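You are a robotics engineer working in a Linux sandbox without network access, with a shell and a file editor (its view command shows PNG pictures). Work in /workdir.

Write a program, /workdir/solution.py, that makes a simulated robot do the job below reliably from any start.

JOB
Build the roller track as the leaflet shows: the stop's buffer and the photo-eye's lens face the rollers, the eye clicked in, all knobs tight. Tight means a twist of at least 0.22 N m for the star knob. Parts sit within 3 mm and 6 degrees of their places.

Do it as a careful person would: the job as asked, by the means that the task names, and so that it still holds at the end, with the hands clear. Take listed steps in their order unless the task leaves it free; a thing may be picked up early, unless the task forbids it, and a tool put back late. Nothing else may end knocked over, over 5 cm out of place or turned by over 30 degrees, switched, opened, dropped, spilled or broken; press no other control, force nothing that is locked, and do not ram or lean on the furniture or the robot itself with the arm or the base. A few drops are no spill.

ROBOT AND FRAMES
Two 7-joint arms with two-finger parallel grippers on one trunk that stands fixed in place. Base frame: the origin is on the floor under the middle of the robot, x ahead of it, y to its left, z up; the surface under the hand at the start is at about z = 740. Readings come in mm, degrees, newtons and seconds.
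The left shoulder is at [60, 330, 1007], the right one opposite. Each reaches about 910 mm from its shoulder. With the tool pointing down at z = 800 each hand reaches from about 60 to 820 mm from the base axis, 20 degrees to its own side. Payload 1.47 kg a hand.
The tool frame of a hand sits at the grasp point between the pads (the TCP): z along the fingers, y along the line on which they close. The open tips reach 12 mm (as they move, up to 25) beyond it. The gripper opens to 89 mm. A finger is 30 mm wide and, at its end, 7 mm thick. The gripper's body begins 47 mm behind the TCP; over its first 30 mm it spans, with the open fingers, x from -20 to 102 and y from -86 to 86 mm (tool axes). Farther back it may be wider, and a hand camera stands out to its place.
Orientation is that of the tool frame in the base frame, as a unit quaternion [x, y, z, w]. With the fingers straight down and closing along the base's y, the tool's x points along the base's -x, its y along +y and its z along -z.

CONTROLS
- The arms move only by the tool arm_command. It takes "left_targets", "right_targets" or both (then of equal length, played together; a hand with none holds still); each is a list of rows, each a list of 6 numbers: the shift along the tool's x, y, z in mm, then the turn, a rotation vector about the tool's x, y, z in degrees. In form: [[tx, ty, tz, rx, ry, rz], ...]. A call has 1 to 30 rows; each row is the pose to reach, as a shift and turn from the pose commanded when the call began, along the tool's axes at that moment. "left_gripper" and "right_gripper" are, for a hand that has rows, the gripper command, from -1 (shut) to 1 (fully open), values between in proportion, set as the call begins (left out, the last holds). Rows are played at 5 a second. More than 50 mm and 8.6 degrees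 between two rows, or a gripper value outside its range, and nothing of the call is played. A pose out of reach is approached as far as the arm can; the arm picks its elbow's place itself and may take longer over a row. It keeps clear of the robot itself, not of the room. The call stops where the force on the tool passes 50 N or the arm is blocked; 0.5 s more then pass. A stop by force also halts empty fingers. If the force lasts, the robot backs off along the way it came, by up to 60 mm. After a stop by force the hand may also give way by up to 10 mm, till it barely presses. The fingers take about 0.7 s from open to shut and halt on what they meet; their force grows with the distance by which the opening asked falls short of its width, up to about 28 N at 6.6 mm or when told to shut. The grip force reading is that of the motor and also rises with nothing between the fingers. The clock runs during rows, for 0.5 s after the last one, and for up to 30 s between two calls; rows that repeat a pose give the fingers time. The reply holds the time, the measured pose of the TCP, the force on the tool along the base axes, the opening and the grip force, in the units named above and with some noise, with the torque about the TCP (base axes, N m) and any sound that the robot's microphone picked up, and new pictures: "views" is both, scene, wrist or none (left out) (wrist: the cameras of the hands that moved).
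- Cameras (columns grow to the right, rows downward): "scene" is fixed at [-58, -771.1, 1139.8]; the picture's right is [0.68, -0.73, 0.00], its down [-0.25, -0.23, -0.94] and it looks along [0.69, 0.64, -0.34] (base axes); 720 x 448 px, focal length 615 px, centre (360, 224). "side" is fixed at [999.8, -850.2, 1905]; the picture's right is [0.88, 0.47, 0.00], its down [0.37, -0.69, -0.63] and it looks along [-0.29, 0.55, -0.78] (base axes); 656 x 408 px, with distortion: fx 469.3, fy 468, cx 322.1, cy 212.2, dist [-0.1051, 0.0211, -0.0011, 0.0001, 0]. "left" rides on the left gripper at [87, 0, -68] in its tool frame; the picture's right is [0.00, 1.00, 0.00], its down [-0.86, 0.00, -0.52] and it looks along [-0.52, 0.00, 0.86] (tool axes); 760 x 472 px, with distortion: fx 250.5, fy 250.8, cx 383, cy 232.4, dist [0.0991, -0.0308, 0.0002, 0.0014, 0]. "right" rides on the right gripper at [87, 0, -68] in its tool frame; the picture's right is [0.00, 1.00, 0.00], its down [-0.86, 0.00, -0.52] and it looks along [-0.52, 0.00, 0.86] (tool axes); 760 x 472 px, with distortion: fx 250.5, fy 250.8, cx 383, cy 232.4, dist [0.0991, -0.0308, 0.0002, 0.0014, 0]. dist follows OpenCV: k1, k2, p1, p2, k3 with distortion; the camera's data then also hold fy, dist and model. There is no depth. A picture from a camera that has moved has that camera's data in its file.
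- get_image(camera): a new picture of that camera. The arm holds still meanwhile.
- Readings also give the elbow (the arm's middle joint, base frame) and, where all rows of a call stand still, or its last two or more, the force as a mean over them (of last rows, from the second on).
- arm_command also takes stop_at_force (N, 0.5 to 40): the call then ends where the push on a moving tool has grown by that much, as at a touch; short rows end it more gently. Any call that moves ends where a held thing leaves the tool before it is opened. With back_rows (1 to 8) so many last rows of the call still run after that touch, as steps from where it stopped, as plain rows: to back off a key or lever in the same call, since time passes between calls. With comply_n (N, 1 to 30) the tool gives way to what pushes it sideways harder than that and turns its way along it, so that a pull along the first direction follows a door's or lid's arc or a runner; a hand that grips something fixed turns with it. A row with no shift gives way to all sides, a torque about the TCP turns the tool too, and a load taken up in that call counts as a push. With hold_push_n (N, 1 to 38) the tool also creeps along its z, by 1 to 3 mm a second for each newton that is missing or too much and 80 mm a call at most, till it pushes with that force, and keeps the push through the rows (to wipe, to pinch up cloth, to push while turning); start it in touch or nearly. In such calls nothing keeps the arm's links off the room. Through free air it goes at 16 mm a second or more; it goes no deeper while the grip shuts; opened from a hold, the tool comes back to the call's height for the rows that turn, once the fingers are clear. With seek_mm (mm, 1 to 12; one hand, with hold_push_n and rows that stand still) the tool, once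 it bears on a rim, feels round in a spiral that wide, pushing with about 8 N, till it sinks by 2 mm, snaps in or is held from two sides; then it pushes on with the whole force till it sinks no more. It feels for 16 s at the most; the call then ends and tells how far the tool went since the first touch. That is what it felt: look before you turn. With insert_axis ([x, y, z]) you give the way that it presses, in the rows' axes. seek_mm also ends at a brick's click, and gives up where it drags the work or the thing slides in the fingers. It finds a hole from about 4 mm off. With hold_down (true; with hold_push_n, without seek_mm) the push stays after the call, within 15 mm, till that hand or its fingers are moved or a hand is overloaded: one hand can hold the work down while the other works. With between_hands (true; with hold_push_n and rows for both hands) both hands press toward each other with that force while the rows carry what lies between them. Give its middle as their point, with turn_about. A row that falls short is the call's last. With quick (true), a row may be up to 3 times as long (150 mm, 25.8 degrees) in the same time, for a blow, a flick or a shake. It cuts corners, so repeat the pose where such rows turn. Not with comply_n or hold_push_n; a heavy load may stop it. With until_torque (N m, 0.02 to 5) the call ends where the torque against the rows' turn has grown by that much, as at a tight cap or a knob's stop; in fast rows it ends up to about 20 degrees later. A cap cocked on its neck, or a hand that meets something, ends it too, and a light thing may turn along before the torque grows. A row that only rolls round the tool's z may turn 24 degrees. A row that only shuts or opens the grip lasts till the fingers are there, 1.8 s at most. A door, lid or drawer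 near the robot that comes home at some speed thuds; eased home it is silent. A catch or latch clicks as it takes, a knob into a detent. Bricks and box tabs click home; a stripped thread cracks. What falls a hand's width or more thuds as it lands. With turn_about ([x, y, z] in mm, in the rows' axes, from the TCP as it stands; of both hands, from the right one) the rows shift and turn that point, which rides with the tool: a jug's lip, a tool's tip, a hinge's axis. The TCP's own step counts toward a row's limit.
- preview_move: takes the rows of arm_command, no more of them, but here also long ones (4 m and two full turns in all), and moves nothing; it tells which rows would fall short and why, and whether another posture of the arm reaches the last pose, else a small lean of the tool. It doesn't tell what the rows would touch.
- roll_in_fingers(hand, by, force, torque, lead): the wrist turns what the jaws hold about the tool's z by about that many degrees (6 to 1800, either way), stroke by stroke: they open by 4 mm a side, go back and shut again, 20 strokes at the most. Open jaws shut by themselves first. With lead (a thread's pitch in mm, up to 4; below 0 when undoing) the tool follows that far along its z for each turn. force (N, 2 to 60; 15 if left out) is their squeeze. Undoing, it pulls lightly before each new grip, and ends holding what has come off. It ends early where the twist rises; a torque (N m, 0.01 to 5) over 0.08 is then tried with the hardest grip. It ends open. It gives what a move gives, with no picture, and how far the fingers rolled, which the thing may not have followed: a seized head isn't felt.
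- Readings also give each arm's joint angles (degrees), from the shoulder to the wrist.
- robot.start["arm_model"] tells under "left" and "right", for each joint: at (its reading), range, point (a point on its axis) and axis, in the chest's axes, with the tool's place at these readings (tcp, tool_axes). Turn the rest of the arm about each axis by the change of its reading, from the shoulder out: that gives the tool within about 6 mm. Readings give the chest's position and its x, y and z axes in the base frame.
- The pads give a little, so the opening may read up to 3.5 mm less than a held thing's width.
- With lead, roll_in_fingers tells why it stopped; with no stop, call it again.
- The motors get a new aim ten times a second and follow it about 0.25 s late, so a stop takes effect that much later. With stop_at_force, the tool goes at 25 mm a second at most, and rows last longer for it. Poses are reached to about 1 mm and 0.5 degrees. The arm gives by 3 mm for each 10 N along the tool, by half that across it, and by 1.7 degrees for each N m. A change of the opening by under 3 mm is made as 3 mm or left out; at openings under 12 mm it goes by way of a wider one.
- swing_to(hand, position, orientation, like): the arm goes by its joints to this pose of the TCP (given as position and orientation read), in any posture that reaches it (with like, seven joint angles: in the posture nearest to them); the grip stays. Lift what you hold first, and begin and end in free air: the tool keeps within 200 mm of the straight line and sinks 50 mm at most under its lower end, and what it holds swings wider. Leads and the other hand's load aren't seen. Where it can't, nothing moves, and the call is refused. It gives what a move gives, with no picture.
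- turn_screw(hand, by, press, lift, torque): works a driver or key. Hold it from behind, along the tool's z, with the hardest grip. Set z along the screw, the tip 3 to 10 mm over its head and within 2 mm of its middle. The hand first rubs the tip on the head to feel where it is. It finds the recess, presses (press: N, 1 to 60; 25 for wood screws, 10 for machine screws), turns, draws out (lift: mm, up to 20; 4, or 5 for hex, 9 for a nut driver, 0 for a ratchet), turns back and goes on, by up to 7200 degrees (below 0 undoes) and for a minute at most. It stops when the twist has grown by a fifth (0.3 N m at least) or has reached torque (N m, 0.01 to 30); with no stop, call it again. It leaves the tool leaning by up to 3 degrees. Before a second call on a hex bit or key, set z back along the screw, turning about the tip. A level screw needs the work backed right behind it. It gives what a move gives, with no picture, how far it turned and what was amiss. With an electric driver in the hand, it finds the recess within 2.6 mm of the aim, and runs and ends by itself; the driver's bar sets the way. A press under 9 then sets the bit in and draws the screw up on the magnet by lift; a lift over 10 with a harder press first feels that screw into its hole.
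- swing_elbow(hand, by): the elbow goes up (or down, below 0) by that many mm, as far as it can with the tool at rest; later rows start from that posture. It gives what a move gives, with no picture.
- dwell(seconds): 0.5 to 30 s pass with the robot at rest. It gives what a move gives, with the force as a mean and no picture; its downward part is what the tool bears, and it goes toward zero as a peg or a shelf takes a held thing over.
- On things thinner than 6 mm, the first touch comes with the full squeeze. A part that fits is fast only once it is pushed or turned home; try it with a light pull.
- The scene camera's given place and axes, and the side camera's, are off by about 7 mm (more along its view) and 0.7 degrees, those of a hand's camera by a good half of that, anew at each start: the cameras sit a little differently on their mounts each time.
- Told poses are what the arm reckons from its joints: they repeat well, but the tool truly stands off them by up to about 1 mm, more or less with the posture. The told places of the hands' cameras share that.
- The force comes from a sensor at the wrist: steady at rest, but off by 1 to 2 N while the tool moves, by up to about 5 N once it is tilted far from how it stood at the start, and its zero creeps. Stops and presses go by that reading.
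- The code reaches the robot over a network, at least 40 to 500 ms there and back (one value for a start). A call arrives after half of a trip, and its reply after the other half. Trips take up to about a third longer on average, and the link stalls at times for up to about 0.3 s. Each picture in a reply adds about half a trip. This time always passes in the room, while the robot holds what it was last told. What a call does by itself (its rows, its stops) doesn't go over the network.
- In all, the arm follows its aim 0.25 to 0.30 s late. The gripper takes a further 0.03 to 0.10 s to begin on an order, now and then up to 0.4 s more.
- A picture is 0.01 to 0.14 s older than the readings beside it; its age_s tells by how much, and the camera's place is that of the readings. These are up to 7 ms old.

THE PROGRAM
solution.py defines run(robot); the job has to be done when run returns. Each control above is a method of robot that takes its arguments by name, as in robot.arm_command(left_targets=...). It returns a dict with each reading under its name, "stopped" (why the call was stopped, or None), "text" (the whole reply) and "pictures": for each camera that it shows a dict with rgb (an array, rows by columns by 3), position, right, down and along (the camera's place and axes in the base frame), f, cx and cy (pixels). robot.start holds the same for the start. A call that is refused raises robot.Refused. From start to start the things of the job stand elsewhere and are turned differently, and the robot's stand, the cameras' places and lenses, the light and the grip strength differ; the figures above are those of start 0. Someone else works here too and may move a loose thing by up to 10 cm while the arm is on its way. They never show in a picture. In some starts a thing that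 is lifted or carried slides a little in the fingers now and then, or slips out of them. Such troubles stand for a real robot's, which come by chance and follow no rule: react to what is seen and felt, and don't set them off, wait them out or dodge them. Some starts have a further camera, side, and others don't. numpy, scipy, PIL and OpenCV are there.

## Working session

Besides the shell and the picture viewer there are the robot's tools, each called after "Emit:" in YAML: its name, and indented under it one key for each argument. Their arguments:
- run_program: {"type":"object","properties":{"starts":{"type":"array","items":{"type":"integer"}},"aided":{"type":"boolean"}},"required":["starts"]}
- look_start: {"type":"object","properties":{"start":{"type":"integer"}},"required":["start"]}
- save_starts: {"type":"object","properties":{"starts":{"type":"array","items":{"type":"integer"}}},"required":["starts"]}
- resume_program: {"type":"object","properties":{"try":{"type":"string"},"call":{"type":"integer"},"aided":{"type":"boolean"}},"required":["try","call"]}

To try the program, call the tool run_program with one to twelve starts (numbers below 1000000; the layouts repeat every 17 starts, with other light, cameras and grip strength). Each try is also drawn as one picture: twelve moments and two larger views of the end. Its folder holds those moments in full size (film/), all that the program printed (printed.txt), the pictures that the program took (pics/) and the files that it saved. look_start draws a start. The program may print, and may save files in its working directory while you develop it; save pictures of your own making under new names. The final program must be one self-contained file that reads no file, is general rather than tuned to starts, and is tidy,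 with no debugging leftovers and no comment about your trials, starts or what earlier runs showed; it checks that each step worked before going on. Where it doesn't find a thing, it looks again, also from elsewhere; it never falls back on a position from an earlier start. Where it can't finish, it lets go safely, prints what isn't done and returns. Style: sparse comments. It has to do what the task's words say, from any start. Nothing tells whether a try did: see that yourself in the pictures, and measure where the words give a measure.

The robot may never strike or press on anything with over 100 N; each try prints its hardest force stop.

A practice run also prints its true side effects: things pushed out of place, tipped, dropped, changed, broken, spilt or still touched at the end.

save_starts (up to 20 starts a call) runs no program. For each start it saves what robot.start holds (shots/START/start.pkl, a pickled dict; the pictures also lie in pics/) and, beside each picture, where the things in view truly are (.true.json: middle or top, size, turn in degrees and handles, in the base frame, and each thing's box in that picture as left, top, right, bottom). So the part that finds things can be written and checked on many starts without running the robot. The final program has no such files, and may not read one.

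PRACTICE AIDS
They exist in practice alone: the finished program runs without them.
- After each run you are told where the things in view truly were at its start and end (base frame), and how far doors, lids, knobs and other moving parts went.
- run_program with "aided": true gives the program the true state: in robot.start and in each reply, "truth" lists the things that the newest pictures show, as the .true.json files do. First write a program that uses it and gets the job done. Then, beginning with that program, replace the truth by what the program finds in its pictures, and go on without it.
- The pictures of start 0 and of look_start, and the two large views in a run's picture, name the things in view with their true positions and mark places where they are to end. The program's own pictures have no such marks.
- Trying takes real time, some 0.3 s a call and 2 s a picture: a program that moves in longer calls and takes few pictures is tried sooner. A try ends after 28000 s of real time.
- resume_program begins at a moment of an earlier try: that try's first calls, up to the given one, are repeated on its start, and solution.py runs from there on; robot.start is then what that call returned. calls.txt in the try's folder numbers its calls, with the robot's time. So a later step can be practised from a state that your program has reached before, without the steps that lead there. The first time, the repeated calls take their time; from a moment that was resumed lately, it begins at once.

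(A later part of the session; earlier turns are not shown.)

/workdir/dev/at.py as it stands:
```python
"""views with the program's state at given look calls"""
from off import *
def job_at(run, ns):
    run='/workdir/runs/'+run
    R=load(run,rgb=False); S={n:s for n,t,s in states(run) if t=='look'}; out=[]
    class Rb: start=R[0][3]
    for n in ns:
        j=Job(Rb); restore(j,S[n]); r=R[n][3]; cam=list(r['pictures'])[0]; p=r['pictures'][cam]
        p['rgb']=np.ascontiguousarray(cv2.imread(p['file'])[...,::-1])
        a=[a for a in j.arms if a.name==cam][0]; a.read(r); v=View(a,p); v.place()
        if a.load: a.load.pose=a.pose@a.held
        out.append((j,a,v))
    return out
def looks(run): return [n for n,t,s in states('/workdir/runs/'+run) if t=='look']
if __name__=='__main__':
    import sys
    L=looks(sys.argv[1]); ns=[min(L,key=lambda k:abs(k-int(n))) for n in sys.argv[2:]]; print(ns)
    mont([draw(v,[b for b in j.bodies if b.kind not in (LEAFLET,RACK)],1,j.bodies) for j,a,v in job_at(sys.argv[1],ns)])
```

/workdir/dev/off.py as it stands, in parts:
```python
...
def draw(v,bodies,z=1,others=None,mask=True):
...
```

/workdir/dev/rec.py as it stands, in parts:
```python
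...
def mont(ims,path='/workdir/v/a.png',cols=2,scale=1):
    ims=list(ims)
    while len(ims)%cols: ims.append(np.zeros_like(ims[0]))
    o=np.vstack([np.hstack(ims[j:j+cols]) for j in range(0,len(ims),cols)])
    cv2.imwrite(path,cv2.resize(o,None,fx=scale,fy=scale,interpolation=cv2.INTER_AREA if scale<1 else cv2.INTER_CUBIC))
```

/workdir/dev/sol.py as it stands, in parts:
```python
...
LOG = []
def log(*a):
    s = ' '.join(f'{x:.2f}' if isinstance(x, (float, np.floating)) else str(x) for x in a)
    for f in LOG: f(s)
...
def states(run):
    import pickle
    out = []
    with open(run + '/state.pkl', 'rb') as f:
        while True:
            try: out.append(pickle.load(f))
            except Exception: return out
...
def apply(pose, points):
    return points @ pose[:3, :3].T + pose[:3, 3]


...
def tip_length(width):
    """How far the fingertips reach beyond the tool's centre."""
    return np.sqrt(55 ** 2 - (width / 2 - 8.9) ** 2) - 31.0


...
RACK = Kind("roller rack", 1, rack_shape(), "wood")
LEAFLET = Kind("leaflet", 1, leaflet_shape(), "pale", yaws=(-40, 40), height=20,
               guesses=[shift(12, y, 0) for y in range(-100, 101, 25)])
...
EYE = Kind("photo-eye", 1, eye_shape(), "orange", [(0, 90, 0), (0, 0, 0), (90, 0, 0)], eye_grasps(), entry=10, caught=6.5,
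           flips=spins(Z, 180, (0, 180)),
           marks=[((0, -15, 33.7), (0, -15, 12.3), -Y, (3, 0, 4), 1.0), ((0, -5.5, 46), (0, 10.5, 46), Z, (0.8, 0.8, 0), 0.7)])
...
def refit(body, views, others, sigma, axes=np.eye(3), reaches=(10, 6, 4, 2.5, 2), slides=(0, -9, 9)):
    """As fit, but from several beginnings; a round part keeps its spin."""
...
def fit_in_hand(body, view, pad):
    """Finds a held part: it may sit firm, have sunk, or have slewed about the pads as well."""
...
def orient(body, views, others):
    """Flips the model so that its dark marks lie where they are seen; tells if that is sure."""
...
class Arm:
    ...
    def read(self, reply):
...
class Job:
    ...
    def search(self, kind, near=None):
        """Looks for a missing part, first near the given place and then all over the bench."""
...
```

View /workdir/v/a.png

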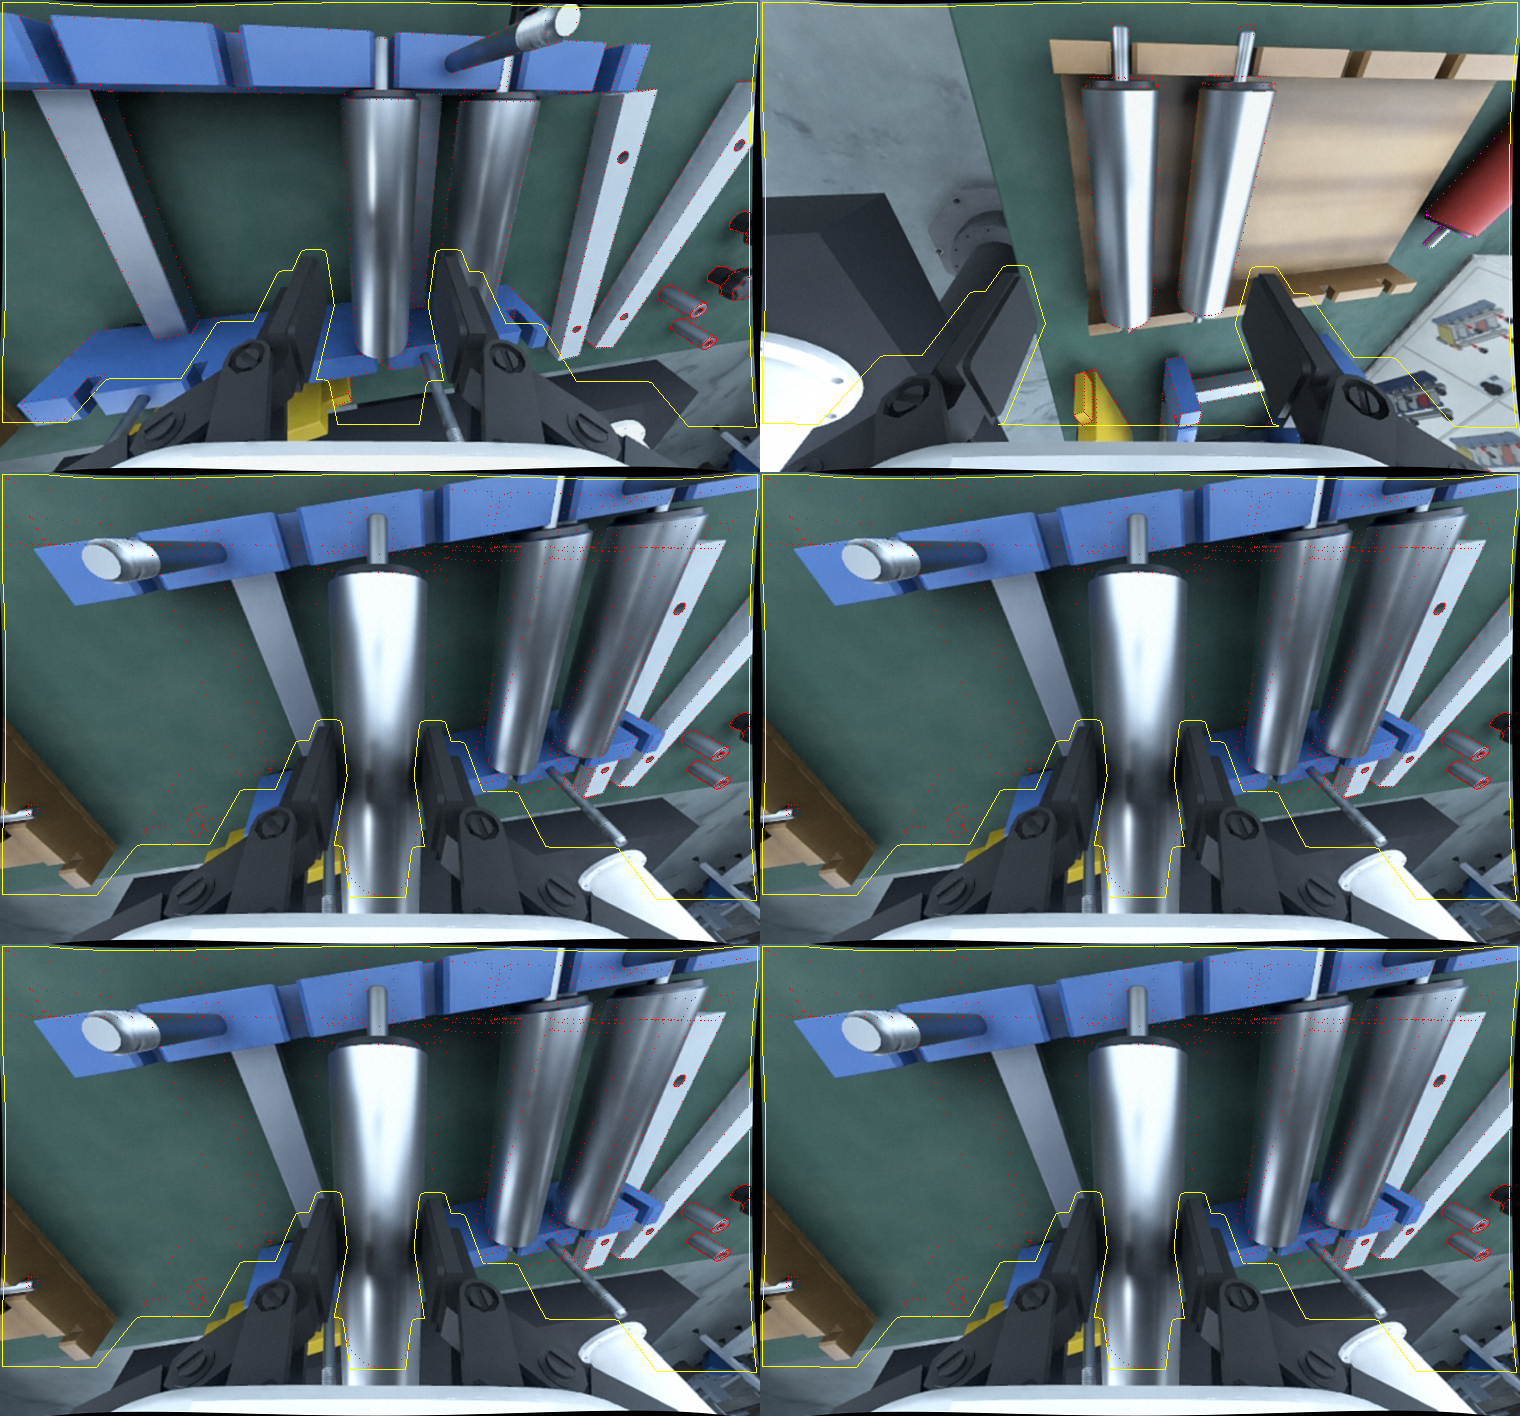

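```bash
cd /workdir && for r in 103 106 108 109 110 113 114; do echo == $r; dev/lg 013_start$r 0 9999 '   ? ' | grep 'support photo\|SETBACK\|move photo\|pushed.*True\|verify photo\|rival\|shift\|aside\|search\|end cpu' | cut -c1-150; done
```

```text
== 103
[33 80] support photo-eye [ 0. 0. -0.28 -0.3 ] [ -0. -0. 180.]
[111 271] aside guide rail [np.float64(1.0820752350672338), np.float64(inf)] 16.18 [ 745. -405. 749.]
[142 345] support photo-eye [ 0. 0. -0.36 -0.83] [ 0. 0. 180.]
[144 352] support photo-eye [ 0.33 -0.36 -0.75 -0.83] [ -0. 0. 180.]
[144 352] move photo-eye [118. 126.8 50.5] right cost 29.01 from [ 421.97 -335.42 750. ] to [392.98 45.93 750. ] lean 0.01
[156 378] move photo-eye [118. 126.8 50.5] right cost 20.99 from [370.06 44.61 750. ] to [672.89 -49.21 790.5 ] lean 30.00
[171 412] pushed 18 -1.50 [-7.58 -1.72 22.97] True
[175 419] verify photo-eye 0.96 [ 1.55 0.4 -0.45] [-0.04 1.02 0.17]
[272 639] rival star knob 0.57 0.57 [-0.01 0. -0. ]
[540 1233] end cpu 48.84 rss 274
== 106
[50 128] support photo-eye [ 1.57 -0.48 -0.51 -1.99] [ -0. 180. -0.]
[135 297] search steel roller []
[143 323] search steel roller [(([1079.62, 496.52, 759.61]), ([ 0., 0., 180.]))]
[149 341] search steel roller []
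[156 356] search steel roller [(([386.23, 506.51, 759.31]), ([ -0., -0., 174.]))]
[156 356] SETBACK the steel roller cannot be gripped
[190 428] move photo-eye [118. 126.8 50.5] right cost 25.83 from [ 718.43 -161.37 750.29] to [ 407.65 -414.56 750.01] lean 0.01
[202 452] move photo-eye [118. 126.8 50.5] right cost 17.83 from [ 430.04 -420.19 750. ] to [727.28 10.47 790.5 ] lean 52.00
[216 481] pushed 14 -1.20 [-2.34 -4.15 15.6 ] True
[220 486] verify photo-eye 0.86 [ 1.68 -0.21 -1.45] [-0.28 -0.54 -0.08]
[255 562] rival spacer 0.61 0.61 [-0.01 0.01 -0.03]
[271 597] SETBACK the fingers missed the spacer
[282 618] rival star knob 0.54 0.55 [-0.01 0.04 -0.01]
[282 618] rival spacer 0.02 0.65 [92.43 20.73 0. ]
[634 1335] end cpu 82.70 rss 323
== 108
[33 72] support photo-eye [ 0. 0. -0.34 -0.51] [ -0. 0. 180.]
[128 285] support photo-eye [ 0. 0. -0.21 -0.56] [ 0. -0. 180.]
[128 285] move photo-eye [118. 126.8 50.5] right cost 33.30 from [ 846.51 -272.03 750.14] to [ 491.24 -506.57 750. ] lean 22.00
[140 311] move photo-eye [118. 126.8 50.5] right cost 22.77 from [ 504.75 -524.9 750. ] to [415. 105. 740.] lean 52.00
[153 340] move photo-eye [118. 126.8 50.5] right cost 7.42 from [414.58 105.31 763. ] to [ 717. -112.53 790.5 ] lean 0.00
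[174 382] pushed 18 -1.20 [-13.8 -4.57 23.62] True
[178 387] verify photo-eye 0.96 [0.96 0.36 0.5 ] [ 0.32 -0.02 -0.1 ]
[198 431] rival spacer 0.57 0.56 [-0.05 0.02 -0.09]
[216 468] SETBACK the fingers missed the spacer
[225 485] rival spacer 0.02 0.74 [ 17.33 -59.8 -0.08]
[243 523] rival spacer 0.58 0.58 [0.01 0. 0. ]
[560 1155] end cpu 50.62 rss 273
== 109
[33 82] support photo-eye [ 1.01 0. 0. -1.29] [ -0. 0. 180.]
[111 275] aside guide rail [np.float64(6.381654530414217), np.float64(13.881654530414217)] 21.50 [ 730. -390. 749.]
[139 340] move photo-eye [118. 126.8 50.5] right cost 35.67 from [ 835.37 -203.67 750.09] to [ 412.7 -127.89 750. ] lean 30.00
[151 369] move photo-eye [118. 126.8 50.5] right cost 23.02 from [ 415.68 -105. 750.01] to [ 731.71 -136.41 790.5 ] lean 30.00
[166 404] pushed 14 -1.80 [-4.39 -0.82 16.44] True
[170 411] verify photo-eye 0.95 [ 1.51 0.45 -0.34] [ 0.02 0.75 -0.1 ]
[526 1228] end cpu 45.84 rss 274
== 110
[33 77] support photo-eye [ 0. 0. -0.24 -0.25] [ 0. 0. 180.]
[109 260] aside guide rail [np.float64(1.0818280664390152), np.float64(inf)] 16.19 [ 670. -270. 749.]
[130 305] SETBACK the end stop slipped out
[140 321] search end stop [(([395.26, 16.13, 773. ]), ([ 0., -0., 165.]))]
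[165 390] support photo-eye [ 0. 0. -0.31 -0.37] [ 0. 0. 180.]
[167 397] support photo-eye [ 0.4 -0.31 -0.37 -0.88] [ 0. 0. 180.]
[167 397] move photo-eye [118. 126.8 50.5] right cost 21.72 from [ 502.19 -483.5 750.17] to [ 686.14 -128.25 790.5 ] lean 30.00
[198 454] pushed 14 -1.20 [-3.67 -0.37 16.16] True
[202 460] verify photo-eye 0.97 [ 1.5 0.94 -1.17] [0.16 0.34 0.3 ]
[559 1229] end cpu 53.80 rss 275
== 113
[33 79] support photo-eye [ 1.16 0. 0. -1.63] [ -0. 180. -0.]
[41 120] SETBACK the steel roller slipped out
[50 140] search steel roller [(([605.04, 389.25, 779.97]), ([0., 0., 6.]))]
[67 181] rival steel roller 0.57 0.58 [ 0.09 -0.13 -0.57]
[146 364] move photo-eye [118. 126.8 50.5] right cost 29.76 from [ 721.07 -145.75 750.08] to [ 661.45 -501.7 750. ] lean 0.01
[160 396] move photo-eye [118. 126.8 50.5] right cost 20.55 from [ 640.78 -509.57 750. ] to [710.2 -41.88 790.5 ] lean 30.00
[176 432] pushed 18 -1.40 [-7.81 -3.22 21.55] True
[180 438] verify photo-eye 0.96 [ 1.48 -0.05 -0.27] [-0.12 0.62 -0.14]
[551 1262] end cpu 51.60 rss 275
== 114
[33 69] support photo-eye [ 0.41 0. 0. -0.51] [ 0. -180. 0.]
[84 197] SETBACK the fingers met something
[92 212] rival rubber roller 0.01 0.81 [ 67.35 -25.73 -0.27]
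[122 269] aside guide rail [np.float64(3.582778165544974), np.float64(15.398783670675186)] 18.68 [ 640. -360. 749.]
[150 325] move photo-eye [118. 126.8 50.5] right cost 25.11 from [ 555.19 -428.42 750.19] to [310. 210. 740.] lean 60.00
[162 352] move photo-eye [118. 126.8 50.5] right cost 7.27 from [310.82 210.76 763. ] to [650.28 10.8 790.5 ] lean 8.00
[177 379] pushed 18 -1.30 [-10.64 -7.77 22.78] True
[181 385] verify photo-eye 0.98 [ 1.42 -0.87 -1.48] [ 0.1 0.25 -0.16]
[558 1111] end cpu 47.19 rss 272
```

```bash
cd /workdir/dev && grep '? steel' ../runs/013_start106/log.txt | awk '{printf "%s %s %s %s h%s f%s; ", $1,$6,$7,$8,$(NF-2),$NF}' | cut -c1-2500; echo; python3 - <<'EOF'
from at import *
L=looks('013_start106'); print([n for n in L if n<160])
st=[s for n,t,s in states('/workdir/runs/013_start106') if t=='step'][0]; print(st['outline'])
ims=[]
for j,a,v in job_at('013_start106',[n for n in L if n in (5,7,44,46,131,152,154,156)][:4]):
    ims.append(draw(v,[b for b in j.bodies if b.kind not in (LEAFLET,RACK)],1,j.bodies))
mont(ims)
EOF
```

```text
[33 [562.66 491.16 768.12] h0.62 f0.62; [33 [ 576.73 -199.16 h0.52 f0.18; [33 [ 469.36 -183.37 h0.51 f0.26; [33 [502.57 492.53 768.7 h0.51 f0.64; [33 [515.79 -97.77 759.66] h0.51 f0.22; [33 [623.88 -92.58 760.23] h0.50 f0.23; [33 [563.01 490.59 770.5 h0.70 f0.72; [33 [503.21 491.93 770.6 h0.55 f0.72; [33 [443.3 493.61 770.31] h0.44 f0.78; [33 [615.53 -90.33 767.48] h0.36 f0.18; [33 [ 867.8 -510.28 h0.36 f0.33; [33 [517.49 -94.77 768.04] h0.34 f0.20; [41 [ 926.91 -516.27 h0.35 f0.21; [41 [ 913.77 -516.04 h0.34 f0.18; [41 [ 825.68 -516.4 h0.31 f0.12; [41 [ 925.85 -517.49 h0.33 f0.21; [41 [ 906.54 -517.35 h0.33 f0.19; [41 [ 857.92 -516.85 h0.29 f0.13; [50 [ 926.91 -516.27 h0.35 f0.21; [50 [ 913.77 -516.04 h0.34 f0.18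; [50 [ 825.68 -516.4 h0.31 f0.12; [50 [ 925.85 -517.49 h0.33 f0.21; [50 [ 906.54 -517.35 h0.33 f0.19; [50 [ 857.92 -516.85 h0.29 f0.13; [135 [317.78 512.15 759.34] h0.30 f0.27; [135 [ 358.98 -205.34 h0.28 f0.29; [135 [359.32 220.26 759.55] h0.28 f0.30; [135 [331.02 503.96 770.28] h0.30 f0.25; [135 [ 364.28 -157.14 h0.30 f0.29; [135 [ 364.08 -192.44 h0.30 f0.28; [135 [322.15 510.93 763.01] h0.30 f0.22; [135 [ 359.55 -204.21 h0.28 f0.28; [135 [360.32 220.18 761.76] h0.28 f0.30; [135 [342.24 501.39 770.17] h0.30 f0.24; [135 [ 365.49 -155.58 h0.30 f0.31; [135 [ 365.5 -190.95 h0.30 f0.29; [143 [368.08 346. 759.87] h0.28 f0.18; [143 [1079.62 496.52 759.61] h0.25 f0.87; [143 [377.92 325.41 759.18] h0.25 f0.17; [143 [383.93 330.32 769.51] h0.26 f0.19; [143 [234.83 371.6 768.86] h0.24 f0.20; [143 [387. 304.7 769.22] h0.24 f0.17; [149 [1081.52 608.29 759.07] h0.28 f0.33; [149 [1067.79 577.04 759.22] h0.26 f0.18; [149 [1084.89 389.37 759.11] h0.25 f0.07; [149 [1055.49 572.6 770.38] h0.28 f0.17; [149 [1071.5 589.29 769.89] h0.28 f0.37; [149 [1074.64 396.34 769.73] h0.26 f0.09; [149 [1081.48 606.65 762.45] h0.28 f0.33; [149 [1066.01 589.07 760.86] h0.26 f0.16; [149 [1084.06 399.35 760.59] h0.25 f0.18; [149 [1054.46 572.94 771.4 h0.28 f0.17; [149 [1071.76 589.9 769.73] h0.28 f0.38; [149 [1074.51 377.83 767.3 h0.26 f0.10; [156 [316.68 513.63 759.58] h0.31 f0.25; [156 [386.23 506.51 759.31] h0.28 f0.87; [156 [359.84 639.21 760.27] h0.28 f0.42; [156 [330.71 504.6 770.21] h0.31 f0.24; [156 [364.04 220.09 770.34] h0.29 f0.34; [156 [391.89 505.54 769.32] h0.29 f0.79; 

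[2, 4, 6, 8, 10, 12, 14, 16, 18, 21, 23, 25, 27, 29, 31, 33, 35, 37, 39, 41, 44, 46, 48, 50, 52, 58, 60, 65, 68, 74, 76, 81, 83, 89, 91, 96, 98, 104, 106, 109, 112, 115, 118, 121, 124, 129, 131, 133, 135, 137, 139, 141, 143, 145, 147, 149, 151, 154, 156]
[[1062.  567.]
 [ 963.  717.]
 [ 384.  717.]
 [ 381.  393.]
 [ 381. -486.]
 [ 384. -489.]
 [ 942. -489.]
 [ 969. -486.]
 [1062.  444.]]
```

View /workdir/v/a.png

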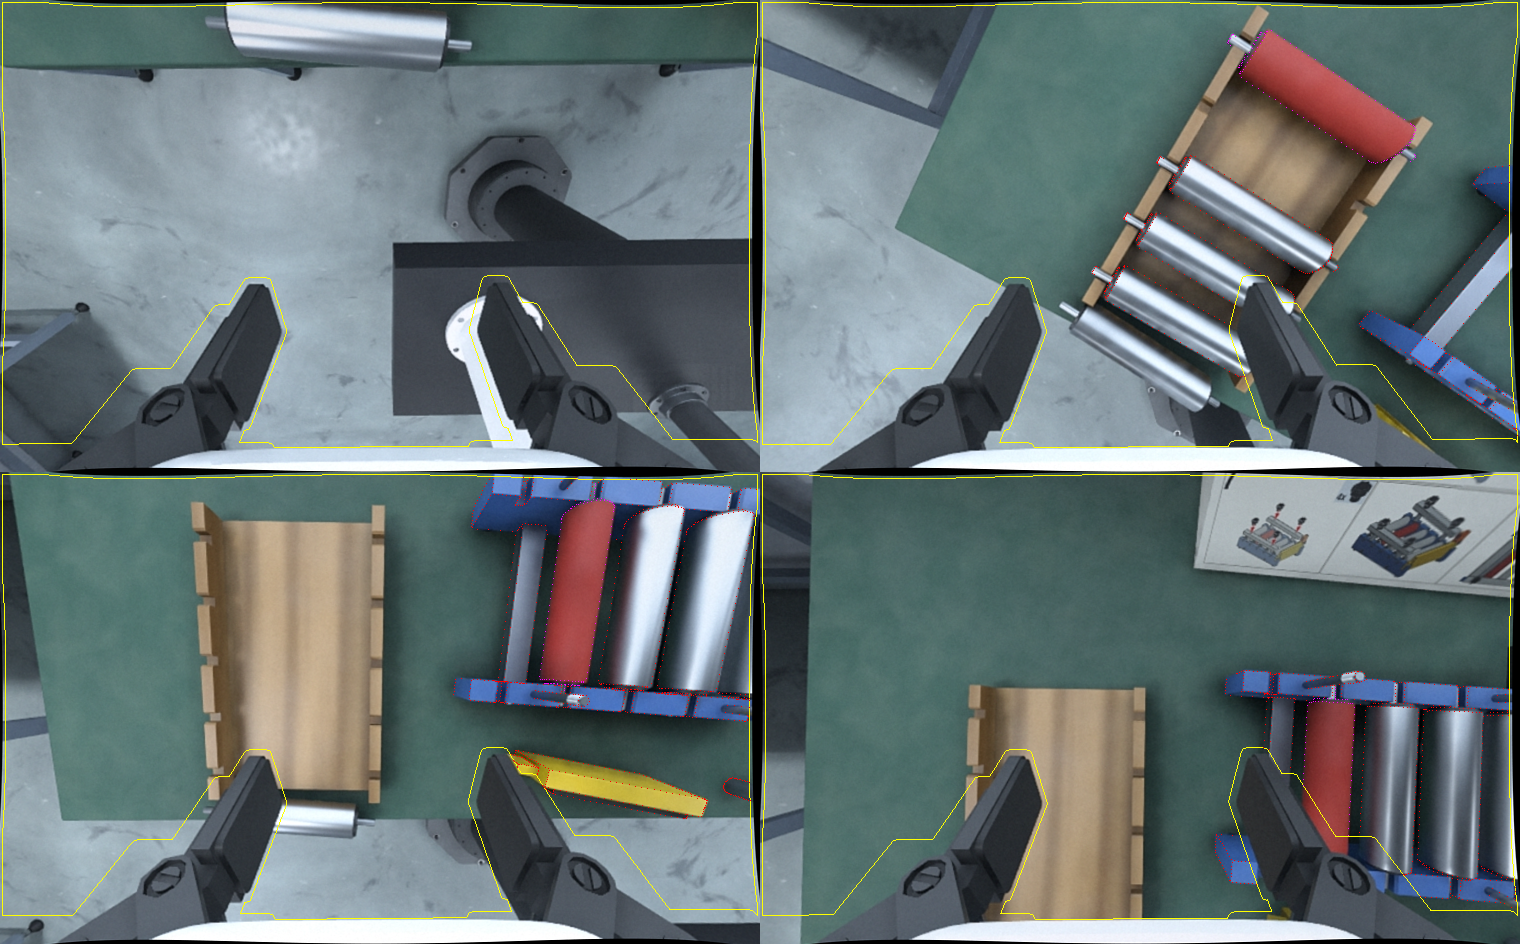

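```bash
cd /workdir/dev && cat > t.py <<'EOF'
from at import *
import re
ims=[]
for run in ['013_start%d'%k for k in (103,106,108,109,110,113,114)]+['012_start81','012_start82','012_start84','010_start68']:
    txt=open('/workdir/runs/'+run+'/log.txt').read()
    a0=int(re.search(r'\[(\d+) \d+\] move photo',txt)[1]); a1=int(re.search(r'\[(\d+) \d+\]   verify photo',txt)[1])
    L=[n for n in looks(run) if a0<n<=a1]; out=[]
    for n,(j,a,v) in zip(L,job_at(run,L)):
        e=[b for b in j.bodies if b.kind is EYE][0]
        if a.load: fit_in_hand(e,v,apply(a.pose,Z*(tip_length(a.load_width)-6)))
        else: refit(e,[v],j.bodies,[3,3,1,1,1,5])
        s=[]; LOG[:]=[s.append]; p=e.pose; orient(e,[v],j.bodies); LOG[:]=[]
        out.append(('H' if a.load else 'b')+re.sub(r' +',' ',s[0].split('eye')[1].split(']')[0])+']'+('' if np.allclose(p,e.pose) else 'FLIP'))
        if n==L[-2] and len(ims)<8: ims.append(draw(v,[e],1,[])[60:360,190:570])
    print(run[-3:],' '.join(out))
mont(ims,cols=4)
EOF
python3 t.py
```

```text
103 b [ 0. 0. -0.18 -0.19] H [ 0. 0. -0.4 -0.4] b [0. 0. 0. 0.] H [0. 0. 0. 0.] H [0. 0. 0. 0.] b [ 0.34 0. 0. -0.19]
106 b [0. 0. 0. 0.] H [ 0.66 0. 0. -0.72] b [ 0.8 0. 0. -0.9] H [ 0.7 0. 0. -1.1] H [ 0.66 0. 0. -1.08] b [ 0.61 0. 0. -0.9 ]
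108 b [0. 0. 0. 0.] H [ 0.5 0. 0. -0.79]FLIP b [ 0.81 0. 0. -0.82]FLIP H [ 0.44 0. 0. -1.06]FLIP b [ 1.5 0. -0.63 -0.98]FLIP H [ 1.23 0. -0.38 -1.27]FLIP H [ 1.44 0. -0.45 -1.27]FLIP b [ 0.81 0. 0. -0.29]FLIP
109 b [0. 0. 0. 0.] H [ 0. 0. -0.32 -0.32] b [0. 0. 0. 0.] H [0. 0. 0. 0.] H [0. 0. 0. 0.] b [ 0.44 0. 0. -0.21]
110 b [0. 0. 0. 0.] H [ 0.31 0. 0. -0.14] H [ 0.47 0. 0. -0.34] H [ 0.43 0. 0. -0.26] H [ 0.44 0. 0. -0.27] H [ 0.46 0. 0. -0.24] b [ 0.58 0. 0. -0.47]
113 b [0. 0. 0. 0.] H [ 0. 0. -0.39 -0.42] b [0. 0. 0. 0.] H [0. 0. 0. 0.] H [0. 0. 0. 0.] b [ 0.44 0. 0. -0.26]
114 b [ 0.74 0. 0. -0.97] H [ 0.6 0. 0. -1.08] b [ 0.79 0. 0. -0.81] H [0. 0. 0. 0.] H [0. 0. 0. 0.] b [ 0.6 0. 0. -0.71]
t81 b [ 0.82 0. 0. -0.99] H [ 0.98 0. 0. -1.23] b [ 0.84 0. -0.11 -1.23] H [ 0.98 0. -0.43 -1.84] b [ 0.9 0. 0. -1.02]
t82 b [0. 0. 0. 0.] H [0. 0. 0. 0.] b [ 0.84 0. 0. -0.94] H [ 0.82 0. 0. -1.14] b [ 0.77 0. 0. -1.07] H [ 0.98 0. -0.33 -1.67] b [ 0.82 0. 0. -0.97]
t84 b [ 0.37 0. 0. -0.44] H [ 0.81 0. 0. -1.04] b [0. 0. 0. 0.] H [0. 0. 0. 0.] b [ 0.44 0. 0. -0.22]
t68 b [ 0. 0. -0.35 -0.38] H [ 0. 0. -0.51 -0.54] b [0. 0. 0. 0.] H [0. 0. 0. 0.] b [ 0.37 0. 0. -0.14]
```

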